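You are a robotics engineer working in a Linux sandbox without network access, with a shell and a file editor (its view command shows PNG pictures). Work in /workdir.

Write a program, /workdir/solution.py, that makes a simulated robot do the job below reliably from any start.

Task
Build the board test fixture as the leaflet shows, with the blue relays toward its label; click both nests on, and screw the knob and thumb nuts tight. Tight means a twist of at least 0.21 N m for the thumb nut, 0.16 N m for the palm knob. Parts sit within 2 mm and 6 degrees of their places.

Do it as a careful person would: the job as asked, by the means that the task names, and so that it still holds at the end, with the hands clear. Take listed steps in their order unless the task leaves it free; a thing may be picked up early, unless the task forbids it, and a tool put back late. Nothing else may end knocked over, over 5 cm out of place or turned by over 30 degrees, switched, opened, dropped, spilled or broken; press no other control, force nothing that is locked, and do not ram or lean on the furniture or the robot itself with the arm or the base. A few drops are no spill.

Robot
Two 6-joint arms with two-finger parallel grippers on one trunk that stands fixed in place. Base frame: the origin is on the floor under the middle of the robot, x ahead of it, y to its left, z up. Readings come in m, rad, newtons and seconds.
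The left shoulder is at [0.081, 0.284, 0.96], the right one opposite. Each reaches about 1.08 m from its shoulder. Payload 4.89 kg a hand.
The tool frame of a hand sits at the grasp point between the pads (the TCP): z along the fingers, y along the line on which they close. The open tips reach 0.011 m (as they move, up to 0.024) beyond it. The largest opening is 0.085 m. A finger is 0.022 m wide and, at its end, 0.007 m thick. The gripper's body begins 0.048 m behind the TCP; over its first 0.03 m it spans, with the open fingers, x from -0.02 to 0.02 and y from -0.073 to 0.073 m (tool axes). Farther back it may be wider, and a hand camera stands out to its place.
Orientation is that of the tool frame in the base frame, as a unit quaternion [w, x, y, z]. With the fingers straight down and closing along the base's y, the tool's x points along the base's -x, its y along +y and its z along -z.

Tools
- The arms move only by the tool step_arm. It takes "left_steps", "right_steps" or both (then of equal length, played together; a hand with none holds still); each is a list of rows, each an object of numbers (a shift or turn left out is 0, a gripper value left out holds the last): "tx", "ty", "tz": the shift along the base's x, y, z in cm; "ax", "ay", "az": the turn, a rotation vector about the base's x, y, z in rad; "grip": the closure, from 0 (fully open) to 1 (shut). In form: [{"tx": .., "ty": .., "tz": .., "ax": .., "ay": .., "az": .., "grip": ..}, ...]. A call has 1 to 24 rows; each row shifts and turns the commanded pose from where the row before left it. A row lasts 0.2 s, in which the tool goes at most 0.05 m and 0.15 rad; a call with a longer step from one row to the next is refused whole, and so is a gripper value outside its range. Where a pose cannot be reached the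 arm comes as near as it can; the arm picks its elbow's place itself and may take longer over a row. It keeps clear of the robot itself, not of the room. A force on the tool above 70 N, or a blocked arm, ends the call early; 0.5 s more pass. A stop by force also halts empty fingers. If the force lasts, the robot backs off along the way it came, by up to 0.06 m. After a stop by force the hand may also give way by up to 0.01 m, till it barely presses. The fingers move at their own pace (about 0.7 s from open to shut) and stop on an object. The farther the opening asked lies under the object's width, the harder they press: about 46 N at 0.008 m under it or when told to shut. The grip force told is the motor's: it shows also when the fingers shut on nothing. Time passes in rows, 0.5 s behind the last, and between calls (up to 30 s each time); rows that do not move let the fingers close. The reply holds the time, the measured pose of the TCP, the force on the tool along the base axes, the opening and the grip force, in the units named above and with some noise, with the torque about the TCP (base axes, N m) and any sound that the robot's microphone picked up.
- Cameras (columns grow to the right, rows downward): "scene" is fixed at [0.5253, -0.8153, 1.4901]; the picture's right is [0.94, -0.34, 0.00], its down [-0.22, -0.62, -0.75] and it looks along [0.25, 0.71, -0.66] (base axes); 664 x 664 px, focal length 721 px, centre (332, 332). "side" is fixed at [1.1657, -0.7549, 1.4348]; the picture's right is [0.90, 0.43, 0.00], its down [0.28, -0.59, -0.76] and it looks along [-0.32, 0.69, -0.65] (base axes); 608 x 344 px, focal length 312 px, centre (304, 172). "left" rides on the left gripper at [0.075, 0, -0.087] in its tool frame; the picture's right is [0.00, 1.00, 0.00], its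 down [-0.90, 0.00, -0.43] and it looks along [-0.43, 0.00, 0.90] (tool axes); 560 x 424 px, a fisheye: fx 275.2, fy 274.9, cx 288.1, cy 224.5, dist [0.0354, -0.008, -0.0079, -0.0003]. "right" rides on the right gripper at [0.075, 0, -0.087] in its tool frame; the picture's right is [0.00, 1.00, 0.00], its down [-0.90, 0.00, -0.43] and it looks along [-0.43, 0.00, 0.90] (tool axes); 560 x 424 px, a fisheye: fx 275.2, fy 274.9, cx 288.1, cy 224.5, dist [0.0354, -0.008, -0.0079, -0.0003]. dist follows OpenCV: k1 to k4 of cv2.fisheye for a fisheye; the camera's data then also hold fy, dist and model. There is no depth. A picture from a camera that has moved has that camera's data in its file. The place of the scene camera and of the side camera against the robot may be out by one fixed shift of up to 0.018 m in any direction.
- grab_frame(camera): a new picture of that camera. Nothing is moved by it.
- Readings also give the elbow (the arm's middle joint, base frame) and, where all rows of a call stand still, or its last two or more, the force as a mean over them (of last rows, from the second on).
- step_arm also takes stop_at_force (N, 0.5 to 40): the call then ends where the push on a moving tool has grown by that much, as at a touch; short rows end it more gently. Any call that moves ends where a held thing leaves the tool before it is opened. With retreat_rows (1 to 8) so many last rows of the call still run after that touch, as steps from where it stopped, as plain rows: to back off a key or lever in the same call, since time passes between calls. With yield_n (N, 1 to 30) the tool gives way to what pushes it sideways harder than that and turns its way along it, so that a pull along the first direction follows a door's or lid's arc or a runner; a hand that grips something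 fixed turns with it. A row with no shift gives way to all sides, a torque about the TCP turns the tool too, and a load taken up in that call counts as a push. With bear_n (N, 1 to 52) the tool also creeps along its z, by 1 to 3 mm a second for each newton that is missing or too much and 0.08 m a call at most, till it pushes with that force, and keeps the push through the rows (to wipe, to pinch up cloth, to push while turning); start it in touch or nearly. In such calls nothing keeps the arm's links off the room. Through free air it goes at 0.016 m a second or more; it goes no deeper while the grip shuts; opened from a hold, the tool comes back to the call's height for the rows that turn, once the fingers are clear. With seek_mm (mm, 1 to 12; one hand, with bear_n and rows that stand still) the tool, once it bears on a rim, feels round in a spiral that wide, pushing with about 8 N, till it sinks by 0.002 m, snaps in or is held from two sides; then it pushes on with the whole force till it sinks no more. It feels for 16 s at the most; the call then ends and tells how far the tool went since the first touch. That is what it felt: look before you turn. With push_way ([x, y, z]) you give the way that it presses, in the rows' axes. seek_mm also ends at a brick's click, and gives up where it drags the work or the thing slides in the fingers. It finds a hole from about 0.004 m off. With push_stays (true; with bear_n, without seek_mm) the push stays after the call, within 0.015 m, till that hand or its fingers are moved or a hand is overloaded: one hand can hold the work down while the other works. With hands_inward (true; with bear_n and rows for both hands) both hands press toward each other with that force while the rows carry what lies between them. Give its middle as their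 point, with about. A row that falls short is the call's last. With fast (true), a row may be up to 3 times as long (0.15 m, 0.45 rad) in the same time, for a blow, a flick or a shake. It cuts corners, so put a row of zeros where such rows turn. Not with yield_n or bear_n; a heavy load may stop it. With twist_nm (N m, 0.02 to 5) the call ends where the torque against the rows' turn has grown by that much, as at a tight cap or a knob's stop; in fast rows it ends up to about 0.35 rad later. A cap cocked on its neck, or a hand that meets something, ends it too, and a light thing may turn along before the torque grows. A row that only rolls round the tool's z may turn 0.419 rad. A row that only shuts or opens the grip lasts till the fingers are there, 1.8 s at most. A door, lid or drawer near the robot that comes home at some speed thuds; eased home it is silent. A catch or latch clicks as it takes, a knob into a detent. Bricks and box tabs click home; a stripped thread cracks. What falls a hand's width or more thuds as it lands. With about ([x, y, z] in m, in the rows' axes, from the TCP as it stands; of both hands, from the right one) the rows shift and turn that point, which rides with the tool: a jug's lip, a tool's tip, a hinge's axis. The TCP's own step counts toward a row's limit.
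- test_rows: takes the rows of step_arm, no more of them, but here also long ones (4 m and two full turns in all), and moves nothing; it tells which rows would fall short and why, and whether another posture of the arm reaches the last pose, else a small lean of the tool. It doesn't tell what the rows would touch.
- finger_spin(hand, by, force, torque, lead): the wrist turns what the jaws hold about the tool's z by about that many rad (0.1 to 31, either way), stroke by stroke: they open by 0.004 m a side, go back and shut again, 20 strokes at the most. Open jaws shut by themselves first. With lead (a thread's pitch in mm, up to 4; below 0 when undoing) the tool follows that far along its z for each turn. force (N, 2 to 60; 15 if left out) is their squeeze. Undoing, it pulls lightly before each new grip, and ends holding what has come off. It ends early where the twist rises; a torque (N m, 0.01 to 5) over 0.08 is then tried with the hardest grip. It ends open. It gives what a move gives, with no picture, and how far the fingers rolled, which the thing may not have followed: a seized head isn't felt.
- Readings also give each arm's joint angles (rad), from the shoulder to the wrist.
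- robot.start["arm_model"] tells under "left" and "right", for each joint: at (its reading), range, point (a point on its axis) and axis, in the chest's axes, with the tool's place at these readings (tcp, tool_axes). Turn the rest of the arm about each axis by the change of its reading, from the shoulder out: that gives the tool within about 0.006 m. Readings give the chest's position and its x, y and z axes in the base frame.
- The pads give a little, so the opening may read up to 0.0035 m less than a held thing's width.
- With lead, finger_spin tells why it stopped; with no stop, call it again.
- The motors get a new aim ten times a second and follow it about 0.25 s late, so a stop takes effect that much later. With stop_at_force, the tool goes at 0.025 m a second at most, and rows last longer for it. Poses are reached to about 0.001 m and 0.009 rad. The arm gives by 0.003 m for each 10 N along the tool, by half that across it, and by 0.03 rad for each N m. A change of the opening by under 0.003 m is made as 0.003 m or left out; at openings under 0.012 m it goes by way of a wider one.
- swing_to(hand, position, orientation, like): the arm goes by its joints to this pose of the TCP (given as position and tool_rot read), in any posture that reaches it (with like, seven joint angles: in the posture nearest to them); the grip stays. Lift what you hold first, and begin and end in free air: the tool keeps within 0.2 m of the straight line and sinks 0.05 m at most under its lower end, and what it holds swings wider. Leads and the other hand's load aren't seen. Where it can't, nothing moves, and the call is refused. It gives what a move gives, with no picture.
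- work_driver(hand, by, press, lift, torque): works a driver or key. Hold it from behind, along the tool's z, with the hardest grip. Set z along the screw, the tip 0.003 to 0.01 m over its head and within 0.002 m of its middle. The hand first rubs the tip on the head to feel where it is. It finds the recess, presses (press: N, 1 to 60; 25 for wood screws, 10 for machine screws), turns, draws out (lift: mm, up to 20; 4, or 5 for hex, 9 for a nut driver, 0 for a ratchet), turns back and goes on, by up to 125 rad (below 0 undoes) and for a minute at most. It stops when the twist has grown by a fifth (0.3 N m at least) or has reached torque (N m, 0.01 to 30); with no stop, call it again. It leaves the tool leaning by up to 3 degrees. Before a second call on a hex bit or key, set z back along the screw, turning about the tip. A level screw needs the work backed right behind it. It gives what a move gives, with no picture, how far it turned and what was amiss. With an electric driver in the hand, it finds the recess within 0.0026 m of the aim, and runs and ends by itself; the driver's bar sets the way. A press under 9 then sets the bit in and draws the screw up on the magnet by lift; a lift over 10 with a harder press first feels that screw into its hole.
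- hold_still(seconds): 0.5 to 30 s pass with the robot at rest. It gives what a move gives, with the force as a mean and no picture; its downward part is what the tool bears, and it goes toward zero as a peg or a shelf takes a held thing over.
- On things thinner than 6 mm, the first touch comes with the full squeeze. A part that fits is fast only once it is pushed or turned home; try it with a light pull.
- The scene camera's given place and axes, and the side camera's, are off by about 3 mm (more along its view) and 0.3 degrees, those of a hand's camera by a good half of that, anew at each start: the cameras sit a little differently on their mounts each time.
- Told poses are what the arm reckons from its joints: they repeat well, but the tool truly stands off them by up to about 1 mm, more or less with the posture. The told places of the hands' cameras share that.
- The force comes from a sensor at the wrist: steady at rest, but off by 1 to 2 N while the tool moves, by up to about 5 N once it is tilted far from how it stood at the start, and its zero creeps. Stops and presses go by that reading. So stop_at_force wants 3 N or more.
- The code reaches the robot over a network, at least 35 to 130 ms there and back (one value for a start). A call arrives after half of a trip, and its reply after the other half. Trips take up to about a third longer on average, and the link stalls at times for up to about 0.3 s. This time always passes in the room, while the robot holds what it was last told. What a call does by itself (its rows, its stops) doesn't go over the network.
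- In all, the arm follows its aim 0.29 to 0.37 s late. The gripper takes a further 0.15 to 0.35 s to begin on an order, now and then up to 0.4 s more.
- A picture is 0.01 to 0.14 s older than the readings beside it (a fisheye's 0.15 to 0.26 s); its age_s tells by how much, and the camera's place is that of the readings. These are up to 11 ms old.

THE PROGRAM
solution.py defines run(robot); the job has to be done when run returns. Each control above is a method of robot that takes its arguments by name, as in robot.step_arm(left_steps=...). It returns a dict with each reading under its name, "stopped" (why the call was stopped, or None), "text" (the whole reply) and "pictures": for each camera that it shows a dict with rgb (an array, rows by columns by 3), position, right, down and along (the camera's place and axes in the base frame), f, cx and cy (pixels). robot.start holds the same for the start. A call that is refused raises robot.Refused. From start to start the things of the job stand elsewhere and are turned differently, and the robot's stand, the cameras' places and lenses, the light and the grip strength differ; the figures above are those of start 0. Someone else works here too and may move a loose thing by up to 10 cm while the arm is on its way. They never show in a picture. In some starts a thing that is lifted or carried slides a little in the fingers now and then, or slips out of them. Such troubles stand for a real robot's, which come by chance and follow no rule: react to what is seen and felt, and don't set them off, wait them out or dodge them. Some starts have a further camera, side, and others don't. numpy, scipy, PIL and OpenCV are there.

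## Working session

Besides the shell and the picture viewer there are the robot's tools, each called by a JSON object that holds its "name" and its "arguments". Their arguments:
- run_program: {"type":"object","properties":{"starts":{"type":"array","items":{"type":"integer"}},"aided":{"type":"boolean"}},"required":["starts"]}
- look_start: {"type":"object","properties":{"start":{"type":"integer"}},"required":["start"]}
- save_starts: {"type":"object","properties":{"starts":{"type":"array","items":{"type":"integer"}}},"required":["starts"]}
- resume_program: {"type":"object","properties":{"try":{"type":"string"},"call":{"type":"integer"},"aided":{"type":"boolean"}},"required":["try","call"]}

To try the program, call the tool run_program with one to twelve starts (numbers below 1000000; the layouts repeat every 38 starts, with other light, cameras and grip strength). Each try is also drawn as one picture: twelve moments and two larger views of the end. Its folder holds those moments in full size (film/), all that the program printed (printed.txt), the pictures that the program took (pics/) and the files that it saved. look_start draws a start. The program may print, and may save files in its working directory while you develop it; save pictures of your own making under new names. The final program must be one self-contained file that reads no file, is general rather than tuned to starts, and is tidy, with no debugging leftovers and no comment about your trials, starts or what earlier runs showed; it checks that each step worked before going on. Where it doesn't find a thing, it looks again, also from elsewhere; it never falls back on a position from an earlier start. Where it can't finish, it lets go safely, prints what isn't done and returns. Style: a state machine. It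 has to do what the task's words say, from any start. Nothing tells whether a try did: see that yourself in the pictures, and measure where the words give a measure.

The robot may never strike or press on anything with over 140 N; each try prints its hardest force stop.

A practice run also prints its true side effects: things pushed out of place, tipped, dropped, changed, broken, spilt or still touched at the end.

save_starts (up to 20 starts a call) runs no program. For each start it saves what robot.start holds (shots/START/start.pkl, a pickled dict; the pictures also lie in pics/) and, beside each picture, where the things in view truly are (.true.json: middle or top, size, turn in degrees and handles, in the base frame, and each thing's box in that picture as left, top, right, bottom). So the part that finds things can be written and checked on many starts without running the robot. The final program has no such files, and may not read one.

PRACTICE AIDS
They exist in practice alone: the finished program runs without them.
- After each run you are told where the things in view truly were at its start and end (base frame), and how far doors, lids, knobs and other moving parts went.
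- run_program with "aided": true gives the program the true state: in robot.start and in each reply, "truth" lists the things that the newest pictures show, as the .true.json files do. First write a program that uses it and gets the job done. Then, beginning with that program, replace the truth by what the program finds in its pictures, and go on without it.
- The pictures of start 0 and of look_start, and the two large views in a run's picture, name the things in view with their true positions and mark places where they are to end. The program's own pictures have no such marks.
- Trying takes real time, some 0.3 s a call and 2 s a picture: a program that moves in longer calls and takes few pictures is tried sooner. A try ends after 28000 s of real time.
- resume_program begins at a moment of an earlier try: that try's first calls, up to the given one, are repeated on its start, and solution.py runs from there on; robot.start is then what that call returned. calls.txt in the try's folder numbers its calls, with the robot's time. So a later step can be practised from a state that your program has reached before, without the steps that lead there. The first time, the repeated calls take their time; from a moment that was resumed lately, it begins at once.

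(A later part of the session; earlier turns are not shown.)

{"name": "run_program", "arguments": {"starts": [1,2,7,10,14,15,17,23,35], "aided": true}}

```text
start 1: the program ran to its end; ended at 41 s after 34 calls; force stops 0; side effects: none; picture: runs/005_start1/film.png
truly, at the start (base frame, m): fixture base middle [0.657, -0.067, 0.791], turned 33.0 degrees; relay board middle [0.839, -0.039, 0.748], turned 51.0 degrees; brass pillar middle [0.647, 0.282, 0.768], turned 38.0 degrees; brass pillar middle [0.645, 0.342, 0.746], turned -87.0 degrees; brass pillar middle [0.906, 0.173, 0.76], turned 152.0 degrees; brass pillar middle [0.699, 0.328, 0.76], turned 15.0 degrees; probe plate middle [0.909, -0.282, 0.764], turned -90.0 degrees; press plate middle [0.819, -0.282, 0.769], turned -90.0 degrees; probe block middle [0.579, 0.402, 0.749], turned -114.0 degrees; spring sleeve middle [0.936, 0.313, 0.755], turned -6.0 degrees; presser pin middle [0.95, 0.263, 0.756], turned 31.0 degrees; probe block middle [0.71, 0.079, 0.749], turned -95.0 degrees; spring sleeve middle [0.92, 0.11, 0.755], turned -115.0 degrees; presser pin middle [0.611, 0.1, 0.756], turned -146.0 degrees; board nest middle [0.635, 0.296, 0.745], turned -116.0 degrees; thumb nut middle [0.697, -0.399, 0.747], turned 84.0 degrees
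truly, at the end (base frame, m): fixture base middle [0.657, -0.067, 0.791], turned 33.0 degrees; relay board middle [0.839, -0.039, 0.748], turned 51.0 degrees; brass pillar middle [0.647, 0.282, 0.768], turned 38.0 degrees; brass pillar middle [0.645, 0.342, 0.746], turned -87.0 degrees; brass pillar middle [0.906, 0.173, 0.76], turned 152.0 degrees; brass pillar middle [0.699, 0.328, 0.76], turned 15.0 degrees; probe plate middle [0.909, -0.282, 0.764], turned -90.0 degrees; press plate middle [0.819, -0.282, 0.769], turned -90.0 degrees; probe block middle [0.579, 0.402, 0.749], turned -114.0 degrees; spring sleeve middle [0.936, 0.313, 0.755], turned -6.0 degrees; presser pin middle [0.95, 0.263, 0.756], turned 31.0 degrees; probe block middle [0.71, 0.079, 0.749], turned -95.0 degrees; spring sleeve middle [0.92, 0.11, 0.755], turned -115.0 degrees; presser pin middle [0.611, 0.1, 0.756], turned -146.0 degrees; board nest middle [0.635, 0.296, 0.745], turned -116.0 degrees; thumb nut middle [0.697, -0.399, 0.747], turned 84.0 degrees

start 2: the program ran to its end; ended at 39 s after 34 calls; force stops 0; side effects: none; picture: runs/005_start2/film.png
truly, at the start (base frame, m): fixture base middle [0.758, -0.072, 0.791], turned -109.0 degrees; relay board middle [0.548, -0.367, 0.753], turned -156.0 degrees; brass pillar middle [0.565, 0.285, 0.76], turned -174.0 degrees; brass pillar middle [0.624, 0.279, 0.751], turned -150.0 degrees; brass pillar middle [0.89, 0.136, 0.76], turned -60.0 degrees; brass pillar middle [0.839, 0.358, 0.76], turned 51.0 degrees; probe plate middle [0.784, -0.31, 0.764], turned -96.0 degrees; press plate middle [0.694, -0.3, 0.769], turned -96.0 degrees; probe block middle [0.873, -0.023, 0.749], turned -52.0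 degrees; spring sleeve middle [0.557, 0.389, 0.755], turned 97.0 degrees; presser pin middle [0.87, 0.314, 0.756], turned -89.0 degrees; probe block middle [0.641, 0.165, 0.749], turned 144.0 degrees; spring sleeve middle [0.578, 0.085, 0.755], turned 152.0 degrees; presser pin middle [0.792, 0.084, 0.756], turned -179.0 degrees; board nest middle [0.625, 0.273, 0.745], turned -125.0 degrees; thumb nut middle [0.651, -0.457, 0.747], turned -36.0 degrees
truly, at the end (base frame, m): fixture base middle [0.758, -0.072, 0.791], turned -109.0 degrees; relay board middle [0.548, -0.367, 0.753], turned -156.0 degrees; brass pillar middle [0.565, 0.285, 0.76], turned -174.0 degrees; brass pillar middle [0.624, 0.279, 0.751], turned -150.0 degrees; brass pillar middle [0.89, 0.136, 0.76], turned -60.0 degrees; brass pillar middle [0.839, 0.358, 0.76], turned 51.0 degrees; probe plate middle [0.784, -0.31, 0.764], turned -96.0 degrees; press plate middle [0.694, -0.3, 0.769], turned -96.0 degrees; probe block middle [0.873, -0.023, 0.749], turned -52.0 degrees; spring sleeve middle [0.557, 0.389, 0.755], turned 97.0 degrees; presser pin middle [0.87, 0.314, 0.756], turned -89.0 degrees; probe block middle [0.641, 0.165, 0.749], turned 144.0 degrees; spring sleeve middle [0.578, 0.085, 0.755], turned 152.0 degrees; presser pin middle [0.792, 0.084, 0.756], turned -179.0 degrees; board nest middle [0.625, 0.273, 0.745], turned -125.0 degrees; thumb nut middle [0.651, -0.457, 0.747], turned -36.0 degrees

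start 7: the program ran to its end; ended at 41 s after 34 calls; force stops 0; side effects: none; picture: runs/005_start7/film.png
truly, at the start (base frame, m): fixture base middle [0.837, -0.09, 0.791], turned 105.0 degrees; relay board middle [0.65, -0.136, 0.759], turned 121.0 degrees; brass pillar middle [0.908, 0.274, 0.76], turned 134.0 degrees; brass pillar middle [0.727, 0.135, 0.76], turned 62.0 degrees; brass pillar middle [0.936, 0.091, 0.76], turned 15.0 degrees; brass pillar middle [0.603, 0.064, 0.76], turned -78.0 degrees; probe plate middle [0.856, -0.312, 0.764], turned -88.0 degrees; press plate middle [0.766, -0.315, 0.769], turned -88.0 degrees; probe block middle [0.785, 0.055, 0.749], turned -146.0 degrees; spring sleeve middle [0.655, -0.049, 0.755], turned -70.0 degrees; presser pin middle [0.647, 0.335, 0.756], turned 50.0 degrees; probe block middle [0.711, 0.28, 0.749], turned -84.0 degrees; spring sleeve middle [0.66, 0.04, 0.755], turned -53.0 degrees; presser pin middle [0.774, 0.384, 0.756], turned -130.0 degrees; board nest middle [0.592, 0.24, 0.745], turned 75.0 degrees; thumb nut middle [0.633, -0.118, 0.749], turned -113.0 degrees
truly, at the end (base frame, m): fixture base middle [0.837, -0.09, 0.791], turned 105.0 degrees; relay board middle [0.65, -0.136, 0.759], turned 121.0 degrees; brass pillar middle [0.908, 0.274, 0.76], turned 134.0 degrees; brass pillar middle [0.727, 0.135, 0.76], turned 62.0 degrees; brass pillar middle [0.936, 0.091, 0.76], turned 15.0 degrees; brass pillar middle [0.603, 0.064, 0.76], turned -78.0 degrees; probe plate middle [0.856, -0.312, 0.764], turned -88.0 degrees; press plate middle [0.766, -0.315, 0.769], turned -88.0 degrees; probe block middle [0.785, 0.055, 0.749], turned -146.0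 degrees; spring sleeve middle [0.655, -0.049, 0.755], turned -70.0 degrees; presser pin middle [0.647, 0.335, 0.756], turned 50.0 degrees; probe block middle [0.711, 0.28, 0.749], turned -84.0 degrees; spring sleeve middle [0.66, 0.04, 0.755], turned -53.0 degrees; presser pin middle [0.774, 0.384, 0.756], turned -130.0 degrees; board nest middle [0.592, 0.24, 0.745], turned 75.0 degrees; thumb nut middle [0.633, -0.118, 0.749], turned -113.0 degrees

start 10: the program ran to its end; ended at 41 s after 34 calls; force stops 0; side effects: none; picture: runs/005_start10/film.png
truly, at the start (base frame, m): fixture base middle [0.543, -0.002, 0.791], turned 48.0 degrees; relay board middle [0.555, -0.232, 0.762], turned 7.0 degrees; brass pillar middle [0.475, 0.224, 0.76], turned 59.0 degrees; brass pillar middle [0.489, 0.285, 0.76], turned 35.0 degrees; brass pillar middle [0.846, 0.251, 0.76], turned 52.0 degrees; brass pillar middle [0.738, -0.082, 0.76], turned -50.0 degrees; probe plate middle [0.741, -0.285, 0.764], turned -96.0 degrees; press plate middle [0.652, -0.275, 0.769], turned -96.0 degrees; probe block middle [0.705, 0.016, 0.749], turned 56.0 degrees; spring sleeve middle [0.786, 0.364, 0.755], turned -161.0 degrees; presser pin middle [0.675, 0.085, 0.756], turned -1.0 degrees; probe block middle [0.818, 0.068, 0.749], turned -179.0 degrees; spring sleeve middle [0.745, 0.116, 0.755], turned 85.0 degrees; presser pin middle [0.485, 0.186, 0.756], turned -19.0 degrees; board nest middle [0.569, 0.18, 0.745], turned 120.0 degrees; thumb nut middle [0.69, -0.06, 0.747], turned 6.0 degrees
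truly, at the end (base frame, m): fixture base middle [0.543, -0.002, 0.791], turned 48.0 degrees; relay board middle [0.555, -0.232, 0.762], turned 7.0 degrees; brass pillar middle [0.475, 0.224, 0.76], turned 59.0 degrees; brass pillar middle [0.489, 0.285, 0.76], turned 35.0 degrees; brass pillar middle [0.846, 0.251, 0.76], turned 52.0 degrees; brass pillar middle [0.738, -0.082, 0.76], turned -50.0 degrees; probe plate middle [0.741, -0.285, 0.764], turned -96.0 degrees; press plate middle [0.652, -0.275, 0.769], turned -96.0 degrees; probe block middle [0.705, 0.016, 0.749], turned 56.0 degrees; spring sleeve middle [0.786, 0.364, 0.755], turned -161.0 degrees; presser pin middle [0.675, 0.085, 0.756], turned -1.0 degrees; probe block middle [0.818, 0.068, 0.749], turned -179.0 degrees; spring sleeve middle [0.745, 0.116, 0.755], turned 85.0 degrees; presser pin middle [0.485, 0.186, 0.756], turned -19.0 degrees; board nest middle [0.569, 0.18, 0.745], turned 120.0 degrees; thumb nut middle [0.69, -0.06, 0.747], turned 6.0 degrees

start 14: the program ran to its end; ended at 39 s after 34 calls; force stops 0; side effects: none; picture: runs/005_start14/film.png
truly, at the start (base frame, m): fixture base middle [0.634, -0.099, 0.791], turned -172.0 degrees; relay board middle [0.453, -0.131, 0.748], turned -144.0 degrees; brass pillar middle [0.52, 0.323, 0.76], turned -71.0 degrees; brass pillar middle [0.559, 0.345, 0.76], turned 166.0 degrees; brass pillar middle [0.361, 0.332, 0.76], turned -102.0 degrees; brass pillar middle [0.45, 0.005, 0.749], turned -151.0 degrees; probe plate middle [0.685, -0.273, 0.764], turned -74.0 degrees; press plate middle [0.599, -0.298, 0.769], turned -74.0 degrees; probe block middle [0.714, 0.151, 0.749], turned 12.0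 degrees; spring sleeve middle [0.611, 0.064, 0.755], turned -123.0 degrees; presser pin middle [0.662, 0.016, 0.756], turned -122.0 degrees; probe block middle [0.495, 0.28, 0.749], turned -89.0 degrees; spring sleeve middle [0.771, 0.224, 0.755], turned -65.0 degrees; presser pin middle [0.547, 0.002, 0.756], turned -83.0 degrees; board nest middle [0.464, -0.045, 0.745], turned -173.0 degrees; thumb nut middle [0.694, -0.553, 0.747], turned 84.0 degrees
truly, at the end (base frame, m): fixture base middle [0.634, -0.099, 0.791], turned -172.0 degrees; relay board middle [0.453, -0.131, 0.748], turned -144.0 degrees; brass pillar middle [0.52, 0.323, 0.76], turned -71.0 degrees; brass pillar middle [0.559, 0.345, 0.76], turned 166.0 degrees; brass pillar middle [0.361, 0.332, 0.76], turned -102.0 degrees; brass pillar middle [0.45, 0.005, 0.749], turned -151.0 degrees; probe plate middle [0.685, -0.273, 0.764], turned -74.0 degrees; press plate middle [0.599, -0.298, 0.769], turned -74.0 degrees; probe block middle [0.714, 0.151, 0.749], turned 12.0 degrees; spring sleeve middle [0.611, 0.064, 0.755], turned -123.0 degrees; presser pin middle [0.662, 0.016, 0.756], turned -122.0 degrees; probe block middle [0.495, 0.28, 0.749], turned -89.0 degrees; spring sleeve middle [0.771, 0.224, 0.755], turned -65.0 degrees; presser pin middle [0.547, 0.002, 0.756], turned -83.0 degrees; board nest middle [0.464, -0.045, 0.745], turned -173.0 degrees; thumb nut middle [0.694, -0.553, 0.747], turned 84.0 degrees
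None [-0.46 -0.54  1.3   6.    0.   -4.  ]
None [ 0.05  1.   -0.3  -4.    4.   -2.  ]

start 15: the program ran to its end; ended at 41 s after 34 calls; force stops 0; side effects: none; picture: runs/005_start15/film.png
truly, at the start (base frame, m): fixture base middle [0.737, 0.089, 0.791], turned -174.0 degrees; relay board middle [0.889, 0.003, 0.748], turned 118.0 degrees; brass pillar middle [1.003, 0.178, 0.76], turned -103.0 degrees; brass pillar middle [1.023, -0.013, 0.76], turned 101.0 degrees; brass pillar middle [0.795, 0.463, 0.76], turned -73.0 degrees; brass pillar middle [0.876, 0.433, 0.76], turned -59.0 degrees; probe plate middle [0.949, -0.239, 0.764], turned -82.0 degrees; press plate middle [0.86, -0.252, 0.769], turned -82.0 degrees; probe block middle [0.7, -0.02, 0.749], turned 153.0 degrees; spring sleeve middle [0.767, 0.221, 0.755], turned 39.0 degrees; presser pin middle [1.009, 0.335, 0.756], turned 79.0 degrees; probe block middle [0.81, -0.045, 0.749], turned 33.0 degrees; spring sleeve middle [0.676, 0.492, 0.755], turned -9.0 degrees; presser pin middle [0.979, 0.232, 0.756], turned -117.0 degrees; board nest middle [0.928, 0.123, 0.745], turned 79.0 degrees; thumb nut middle [0.786, -0.382, 0.747], turned -161.0 degrees
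truly, at the end (base frame, m): fixture base middle [0.737, 0.089, 0.791], turned -174.0 degrees; relay board middle [0.889, 0.003, 0.748], turned 118.0 degrees; brass pillar middle [1.003, 0.178, 0.76], turned -103.0 degrees; brass pillar middle [1.023, -0.013, 0.76], turned 101.0 degrees; brass pillar middle [0.795, 0.463, 0.76], turned -73.0 degrees; brass pillar middle [0.876, 0.433, 0.76], turned -59.0 degrees; probe plate middle [0.949, -0.239, 0.764], turned -82.0 degrees; press plate middle [0.86, -0.252, 0.769], turned -82.0 degrees; probe block middle [0.7, -0.02, 0.749], turned 153.0 degrees; spring sleeve middle [0.767, 0.221, 0.755], turned 39.0 degrees; presser pin middle [1.009, 0.335, 0.756], turned 79.0 degrees; probe block middle [0.81, -0.045, 0.749], turned 33.0 degrees; spring sleeve middle [0.676, 0.492, 0.755], turned -9.0 degrees; presser pin middle [0.979, 0.232, 0.756], turned -117.0 degrees; board nest middle [0.928, 0.123, 0.745], turned 79.0 degrees; thumb nut middle [0.786, -0.382, 0.747], turned -161.0 degrees

start 17: the program ran to its end; ended at 37 s after 34 calls; force stops 0; side effects: none; picture: runs/005_start17/film.png
truly, at the start (base frame, m): fixture base middle [0.575, -0.05, 0.791], turned -90.0 degrees; relay board middle [0.45, -0.487, 0.748], turned 74.0 degrees; brass pillar middle [0.438, 0.231, 0.76], turned 133.0 degrees; brass pillar middle [0.589, 0.168, 0.763], turned -180.0 degrees; brass pillar middle [0.54, 0.235, 0.76], turned -129.0 degrees; brass pillar middle [0.493, -0.08, 0.76], turned 63.0 degrees; probe plate middle [0.699, -0.3, 0.764], turned -84.0 degrees; press plate middle [0.609, -0.309, 0.769], turned -84.0 degrees; probe block middle [0.39, -0.045, 0.749], turned -154.0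 degrees; spring sleeve middle [0.525, 0.366, 0.755], turned 115.0 degrees; presser pin middle [0.42, 0.165, 0.756], turned 11.0 degrees; probe block middle [0.706, -0.078, 0.749], turned 22.0 degrees; spring sleeve middle [0.501, 0.445, 0.755], turned -122.0 degrees; presser pin middle [0.497, 0.076, 0.756], turned -131.0 degrees; board nest middle [0.38, 0.293, 0.745], turned 163.0 degrees; thumb nut middle [0.645, -0.179, 0.747], turned -85.0 degrees
truly, at the end (base frame, m): fixture base middle [0.575, -0.05, 0.791], turned -90.0 degrees; relay board middle [0.45, -0.487, 0.748], turned 74.0 degrees; brass pillar middle [0.438, 0.231, 0.76], turned 133.0 degrees; brass pillar middle [0.589, 0.168, 0.763], turned -180.0 degrees; brass pillar middle [0.54, 0.235, 0.76], turned -129.0 degrees; brass pillar middle [0.493, -0.08, 0.76], turned 63.0 degrees; probe plate middle [0.699, -0.3, 0.764], turned -84.0 degrees; press plate middle [0.609, -0.309, 0.769], turned -84.0 degrees; probe block middle [0.39, -0.045, 0.749], turned -154.0 degrees; spring sleeve middle [0.525, 0.366, 0.755], turned 115.0 degrees; presser pin middle [0.42, 0.165, 0.756], turned 11.0 degrees; probe block middle [0.706, -0.078, 0.749], turned 22.0 degrees; spring sleeve middle [0.501, 0.445, 0.755], turned -122.0 degrees; presser pin middle [0.497, 0.076, 0.756], turned -131.0 degrees; board nest middle [0.38, 0.293, 0.745], turned 163.0 degrees; thumb nut middle [0.645, -0.179, 0.747], turned -85.0 degrees

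start 23: the program ran to its end; ended at 40 s after 34 calls; force stops 0; side effects: none; picture: runs/005_start23/film.png
truly, at the start (base frame, m): fixture base middle [0.599, -0.299, 0.791], turned -97.0 degrees; relay board middle [0.383, -0.702, 0.748], turned -111.0 degrees; brass pillar middle [0.808, -0.078, 0.76], turned 134.0 degrees; brass pillar middle [0.875, -0.031, 0.771], turned 73.0 degrees; brass pillar middle [0.649, -0.146, 0.76], turned 143.0 degrees; brass pillar middle [0.807, -0.278, 0.76], turned -100.0 degrees; probe plate middle [0.625, -0.638, 0.764], turned -126.0 degrees; press plate middle [0.552, -0.585, 0.769], turned -126.0 degrees; probe block middle [0.983, 0.037, 0.749], turned 142.0 degrees; spring sleeve middle [0.88, -0.503, 0.755], turned -89.0 degrees; presser pin middle [0.84, -0.181, 0.756], turned 84.0 degrees; probe block middle [0.941, -0.08, 0.749], turned -144.0 degrees; spring sleeve middle [0.85, -0.111, 0.755], turned 80.0 degrees; presser pin middle [0.991, -0.015, 0.756], turned 118.0 degrees; board nest middle [0.869, -0.046, 0.745], turned -135.0 degrees; thumb nut middle [0.431, -0.434, 0.747], turned -36.0 degrees
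truly, at the end (base frame, m): fixture base middle [0.599, -0.299, 0.791], turned -97.0 degrees; relay board middle [0.383, -0.702, 0.748], turned -111.0 degrees; brass pillar middle [0.808, -0.078, 0.76], turned 134.0 degrees; brass pillar middle [0.875, -0.031, 0.771], turned 73.0 degrees; brass pillar middle [0.649, -0.146, 0.76], turned 143.0 degrees; brass pillar middle [0.807, -0.278, 0.76], turned -100.0 degrees; probe plate middle [0.625, -0.638, 0.764], turned -126.0 degrees; press plate middle [0.552, -0.585, 0.769], turned -126.0 degrees; probe block middle [0.983, 0.037, 0.749], turned 142.0 degrees; spring sleeve middle [0.88, -0.503, 0.755], turned -89.0 degrees; presser pin middle [0.84, -0.181, 0.756], turned 84.0 degrees; probe block middle [0.941, -0.08, 0.749], turned -144.0 degrees; spring sleeve middle [0.85, -0.111, 0.755], turned 80.0 degrees; presser pin middle [0.991, -0.015, 0.756], turned 118.0 degrees; board nest middle [0.869, -0.046, 0.745], turned -135.0 degrees; thumb nut middle [0.431, -0.434, 0.747], turned -36.0 degrees

start 35: the program ran to its end; ended at 44 s after 34 calls; force stops 0; side effects: none; picture: runs/005_start35/film.png
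truly, at the start (base frame, m): fixture base middle [0.857, 0.039, 0.791], turned 28.0 degrees; relay board middle [0.645, -0.17, 0.752], turned -43.0 degrees; brass pillar middle [0.873, 0.357, 0.76], turned -31.0 degrees; brass pillar middle [0.689, 0.213, 0.746], turned -175.0 degrees; brass pillar middle [0.829, 0.39, 0.76], turned -104.0 degrees; brass pillar middle [0.864, 0.412, 0.76], turned 42.0 degrees; probe plate middle [0.885, -0.165, 0.764], turned -65.0 degrees; press plate middle [0.804, -0.203, 0.769], turned -65.0 degrees; probe block middle [0.664, 0.047, 0.749], turned -148.0 degrees; spring sleeve middle [0.601, 0.233, 0.755], turned -91.0 degrees; presser pin middle [1.025, 0.262, 0.756], turned 45.0 degrees; probe block middle [0.659, 0.004, 0.749], turned 93.0 degrees; spring sleeve middle [0.603, 0.065, 0.755], turned 60.0 degrees; presser pin middle [0.758, 0.413, 0.756], turned 160.0 degrees; board nest middle [0.688, 0.171, 0.745], turned 86.0 degrees; thumb nut middle [0.783, -0.475, 0.747], turned 149.0 degrees
truly, at the end (base frame, m): fixture base middle [0.857, 0.039, 0.791], turned 28.0 degrees; relay board middle [0.645, -0.17, 0.752], turned -43.0 degrees; brass pillar middle [0.873, 0.357, 0.76], turned -31.0 degrees; brass pillar middle [0.689, 0.213, 0.746], turned -175.0 degrees; brass pillar middle [0.829, 0.39, 0.76], turned -104.0 degrees; brass pillar middle [0.864, 0.412, 0.76], turned 42.0 degrees; probe plate middle [0.885, -0.165, 0.764], turned -65.0 degrees; press plate middle [0.804, -0.203, 0.769], turned -65.0 degrees; probe block middle [0.664, 0.047, 0.749], turned -148.0 degrees; spring sleeve middle [0.601, 0.233, 0.755], turned -91.0 degrees; presser pin middle [1.025, 0.262, 0.756], turned 45.0 degrees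; probe block middle [0.659, 0.004, 0.749], turned 93.0 degrees; spring sleeve middle [0.603, 0.065, 0.755], turned 60.0 degrees; presser pin middle [0.758, 0.413, 0.756], turned 160.0 degrees; board nest middle [0.688, 0.171, 0.745], turned 86.0 degrees; thumb nut middle [0.783, -0.475, 0.747], turned 149.0 degrees
```

```bash
cd /workdir && ls -la src dev runs
```

```text
dev:
total 68
drwxr-xr-x 3 agent agent 4096 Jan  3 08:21 .
drwxr-xr-x 9 agent agent 4096 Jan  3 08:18 ..
drwxr-xr-x 2 agent agent 4096 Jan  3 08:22 __pycache__
-rw-r--r-- 1 agent agent  565 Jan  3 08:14 camq.py
-rw-r--r-- 1 agent agent 1372 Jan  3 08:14 ex.py
-rw-r--r-- 1 agent agent 1818 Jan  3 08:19 lib.py
-rw-r--r-- 1 agent agent  660 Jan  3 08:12 m.py
-rw-r--r-- 1 agent agent  440 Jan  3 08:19 m11.pkl
-rw-r--r-- 1 agent agent 2168 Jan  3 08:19 meas.py
-rw-r--r-- 1 agent agent 1935 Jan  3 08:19 meas1.py
-rw-r--r-- 1 agent agent 3268 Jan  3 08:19 meas2.py
-rw-r--r-- 1 agent agent 2003 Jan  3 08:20 meas3.py
-rw-r--r-- 1 agent agent 1465 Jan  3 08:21 meas4.py
-rw-r--r-- 1 agent agent  689 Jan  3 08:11 mont.py
-rw-r--r-- 1 agent agent 1771 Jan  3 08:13 reach.py
-rw-r--r-- 1 agent agent  609 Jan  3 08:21 rec.py
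-rw-r--r-- 1 agent agent  880 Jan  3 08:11 stats.py

runs:
total 52
drwxr-xr-x 13 agent agent 4096 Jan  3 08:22 .
drwxr-xr-x  9 agent agent 4096 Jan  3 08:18 ..
drwxr-xr-x  4 agent agent 4096 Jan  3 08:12 003_start0
drwxr-xr-x  4 agent agent 4096 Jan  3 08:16 004_start11
drwxr-xr-x  4 agent agent 4096 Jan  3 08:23 005_start1
drwxr-xr-x  4 agent agent 4096 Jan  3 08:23 005_start10
drwxr-xr-x  4 agent agent 4096 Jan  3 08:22 005_start14
drwxr-xr-x  4 agent agent 4096 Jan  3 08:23 005_start15
drwxr-xr-x  4 agent agent 4096 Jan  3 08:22 005_start17
drwxr-xr-x  4 agent agent 4096 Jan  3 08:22 005_start2
drwxr-xr-x  4 agent agent 4096 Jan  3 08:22 005_start23
drwxr-xr-x  4 agent agent 4096 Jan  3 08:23 005_start35
drwxr-xr-x  4 agent agent 4096 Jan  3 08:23 005_start7

src:
total 40
drwxr-xr-x 2 agent agent  4096 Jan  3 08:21 .
drwxr-xr-x 9 agent agent  4096 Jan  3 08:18 ..
-rw-r--r-- 1 agent agent  6401 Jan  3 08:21 a_geometry.py
-rw-r--r-- 1 agent agent  1772 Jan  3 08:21 b1_hand.py
-rw-r--r-- 1 agent agent 11061 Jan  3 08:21 c_view.py
-rw-r--r-- 1 agent agent  5826 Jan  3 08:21 e_arms.py
```

```bash
cd /workdir && cat src/a_geometry.py src/b1_hand.py
```

```text
import itertools
from dataclasses import dataclass, field
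from functools import lru_cache

import cv2
import numpy as np
from scipy.spatial.transform import Rotation

MM = 0.001
DEG = np.pi / 180
X, Y, Z = np.eye(3)
HANDS = ("left", "right")
BENCH = 0.74
UNTRACKED = "plain"


# ---------------------------------------------------------------- poses

def unit(v):
    return v / np.maximum(np.linalg.norm(v, axis=-1, keepdims=True), 1e-12)


def frame(rot=np.eye(3), at=(0, 0, 0)):
    pose = np.eye(4)
    pose[:3, :3], pose[:3, 3] = rot, at
    return pose


def shift(by):
    return frame(at=by)


def turn(vector):
    return frame(cv2.Rodrigues(np.asarray(vector, float))[0])


def inverse(pose):
    return np.linalg.inv(pose)


def apply(pose, points):
    """Carries points by one pose or by a stack of poses."""
    moved = points @ np.swapaxes(pose[..., :3, :3], -1, -2)
    return moved + (pose[:3, 3] if pose.ndim == 2 else pose[..., None, :3, 3])


def nudged(pose, step):
    """Shifts a pose and turns it about its own origin, in the outer axes."""
    return frame(turn(step[3:6])[:3, :3] @ pose[:3, :3], pose[:3, 3] + step[:3])


def gap(a, b):
    """The step that nudges pose a into pose b."""
    spin = Rotation.from_matrix(b[:3, :3] @ a[:3, :3].T).as_rotvec()
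    return np.r_[b[:3, 3] - a[:3, 3], spin]


def aligned(pose, own_axis, direction):
    """Turns a pose the shortest way until one of its axes points along direction."""
    now = pose[:3, :3] @ own_axis
    about = np.cross(now, direction)
    angle = np.arctan2(np.linalg.norm(about), now @ direction)
    return nudged(pose, np.r_[0, 0, 0, unit(about) * angle])


def ramp(value, zero, one):
    return np.clip((value - zero) / (one - zero), 0, 1)


# ---------------------------------------------------------------- shapes

class Solid:
    """A convex body of one paint, given as a stack of rings of corners."""

    def __init__(self, rings, paint):
        self.rings, self.paint = np.asarray(rings, float) * MM, paint
        self.corners = self.rings.reshape(-1, 3)
        self.middle = (self.corners.min(0) + self.corners.max(0)) / 2
        self.radius = np.linalg.norm(self.corners - self.middle, axis=1).max()
        around = np.roll(self.rings, -1, 1) - self.rings
        self.sides = unit(np.cross(around[:-1], np.diff(self.rings, axis=0)))
        self.up = unit(np.cross(around[0, 0], around[0, 1]))
        self.normals = np.vstack([self.sides.reshape(-1, 3), -self.up, self.up])
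        self.levels = (self.corners @ self.normals.T).max(0)

    def edges(self):
        """Yields both ends of each edge and the normals of the faces that meet there."""
        count = self.rings.shape[1]
        faces = [[-self.up] * count, *self.sides, [self.up] * count]
        for k, ring in enumerate(self.rings):
            for i in range(count):
                yield ring[i], ring[(i + 1) % count], faces[k][i], faces[k + 1][i]
                if k:
                    yield self.rings[k - 1][i], ring[i], faces[k][i - 1], faces[k][i]

    def entry(self, origins, rays):
        """How far each ray goes until it enters; infinite where it misses."""
        slope = rays @ self.normals.T
        slope = np.where(np.abs(slope) < 1e-9, 1e-9, slope)
        run = (self.levels - origins @ self.normals.T) / slope
        enters = np.where(slope < 0, run, 0).max(-1)
        leaves = np.where(slope > 0, run, np.inf).min(-1)
        return np.where(enters < leaves, enters, np.inf)


def rectangle(length, width, z, at=(0, 0)):
    return [(at[0] + i * length / 2, at[1] + j * width / 2, z)
            for i, j in ((1, 1), (-1, 1), (-1, -1), (1, -1))]


def circle(diameter, z, at=(0, 0), sides=20):
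    return [(at[0] + diameter / 2 * np.cos(a), at[1] + diameter / 2 * np.sin(a), z)
            for a in np.arange(sides) * 2 * np.pi / sides]


def box(paint, length, width, low, high, at=(0, 0)):
    return Solid([rectangle(length, width, z, at) for z in (low, high)], paint)


def lathe(paint, profile, at=(0, 0), sides=20):
    """A turned body from pairs of height and diameter."""
    return Solid([circle(diameter, z, at, sides) for z, diameter in profile], paint)


class Shape:
    """Solids, plus flat outlines (holes, labels) that face the way they wind."""

    def __init__(self, solids, marks=(), spacing=None, creases=True):
        self.solids = solids
        self.corners = np.vstack([solid.corners for solid in solids])
        self.middle = (self.corners.min(0) + self.corners.max(0)) / 2
        self.radius = np.linalg.norm(self.corners - self.middle, axis=1).max()
        spacing = spacing or self.radius / 22.2 + 0.5 * MM
        edges = [(*edge, solid.paint) for solid in solids if solid.paint != UNTRACKED
                 for edge in solid.edges()]
        for mark in marks:
            mark = np.asarray(mark) * MM
            facing = unit(np.cross(mark[1] - mark[0], mark[2] - mark[1]))
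            edges += [(a, b, facing, facing, "mark") for a, b in zip(mark, np.roll(mark, -1, 0))]
        samples = []
        for a, b, *rest in edges:
            count = int(np.linalg.norm(b - a) / spacing) + 1
            samples += [(a + (b - a) * (k + 0.5) / count, unit(b - a), *rest) for k in range(count)]
        self.points, self.along, self.face_a, self.face_b, self.paint = map(np.array, zip(*samples))
        self.marked = self.paint == "mark"
        self.sharp = (self.face_a * self.face_b).sum(1) < 0.6


def first_hits(bodies, eye, rays):
    """For each ray: distance, paint and index of the first (shape, pose) that it meets."""
    depth = np.full(len(rays), np.inf)
    paint = np.full(len(rays), "", "U8")
    owner = np.full(len(rays), -1)
    for index, (shape, pose) in enumerate(bodies):
        origin, local = apply(inverse(pose), eye), rays @ pose[:3, :3]

        def passing(ball):
            offset = ball.middle - origin
            slack = offset @ offset - ball.radius ** 2
            return np.flatnonzero(local @ offset > (np.sqrt(slack) if slack > 0 else -1))

        for solid in shape.solids if len(passing(shape)) else ():
            near = passing(solid)
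            if len(near):
                run = solid.entry(origin, local[near])
                closer = run < depth[near]
                near = near[closer]
                depth[near], paint[near], owner[near] = run[closer], solid.paint, index
    return depth, paint, owner


# ---------------------------------------------------------------- the gripper's shape

OPEN = 0.0852


def tip_length(width):
    """How far the finger tips reach beyond the TCP at an opening."""
    return np.sqrt(0.0575 ** 2 - (width / 2 - 0.0057) ** 2) - 0.0334


def gripper_link(side, joints, half_width):
    """A flat piece of a finger, drawn round joints given as the tool's y, z and a radius."""
    corners = [(side * (y + r * np.cos(a)), z + r * np.sin(a))
               for y, z, r in joints for a in np.arange(8) * np.pi / 4]
    outline = cv2.convexHull(np.array(corners, np.float32))[:, 0]
    return Solid([[(x, y, z) for y, z in outline] for x in (-half_width, half_width)], UNTRACKED)


def hand_shape(width):
    return hand_shape_mm(round(width / MM, 1))


@lru_cache(64)
def hand_shape_mm(opening):
    half, tip = opening / 2, tip_length(opening * MM) / MM
    swing = np.arcsin((half - 5.7) / 57.5) - 0.57
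    pivot, knuckle, heel = (13.2, -77.9, 6.5), (half + 7.5, tip - 44.5, 6.2), (half + 25.5, tip - 51, 5.2)
    crank = (30.6 + 31.8 * np.cos(swing), -84 - 31.8 * np.sin(swing), 6)
    solids = [Solid([rectangle(60, 84, -90), rectangle(40, 76, -72), rectangle(30, 60, -63)], UNTRACKED)]
    for side in (1, -1):
        pad = [rectangle(length, 6.6, tip - back, (0, side * (half + 3.4)))
               for back, length in ((37.4, 22), (3.4, 22), (0, 16))]
        solids += [Solid(pad, "black"),
                   gripper_link(side, [(half + 8.5, tip - 18, 3), (half + 9.5, tip - 44, 3)], 7.5),
                   gripper_link(side, [knuckle, heel], 13.5),
                   gripper_link(side, [knuckle, pivot], 19.5),
                   gripper_link(side, [heel, crank], 13.5)]
    return Shape(solids, spacing=1.5 * MM, creases=False)
```

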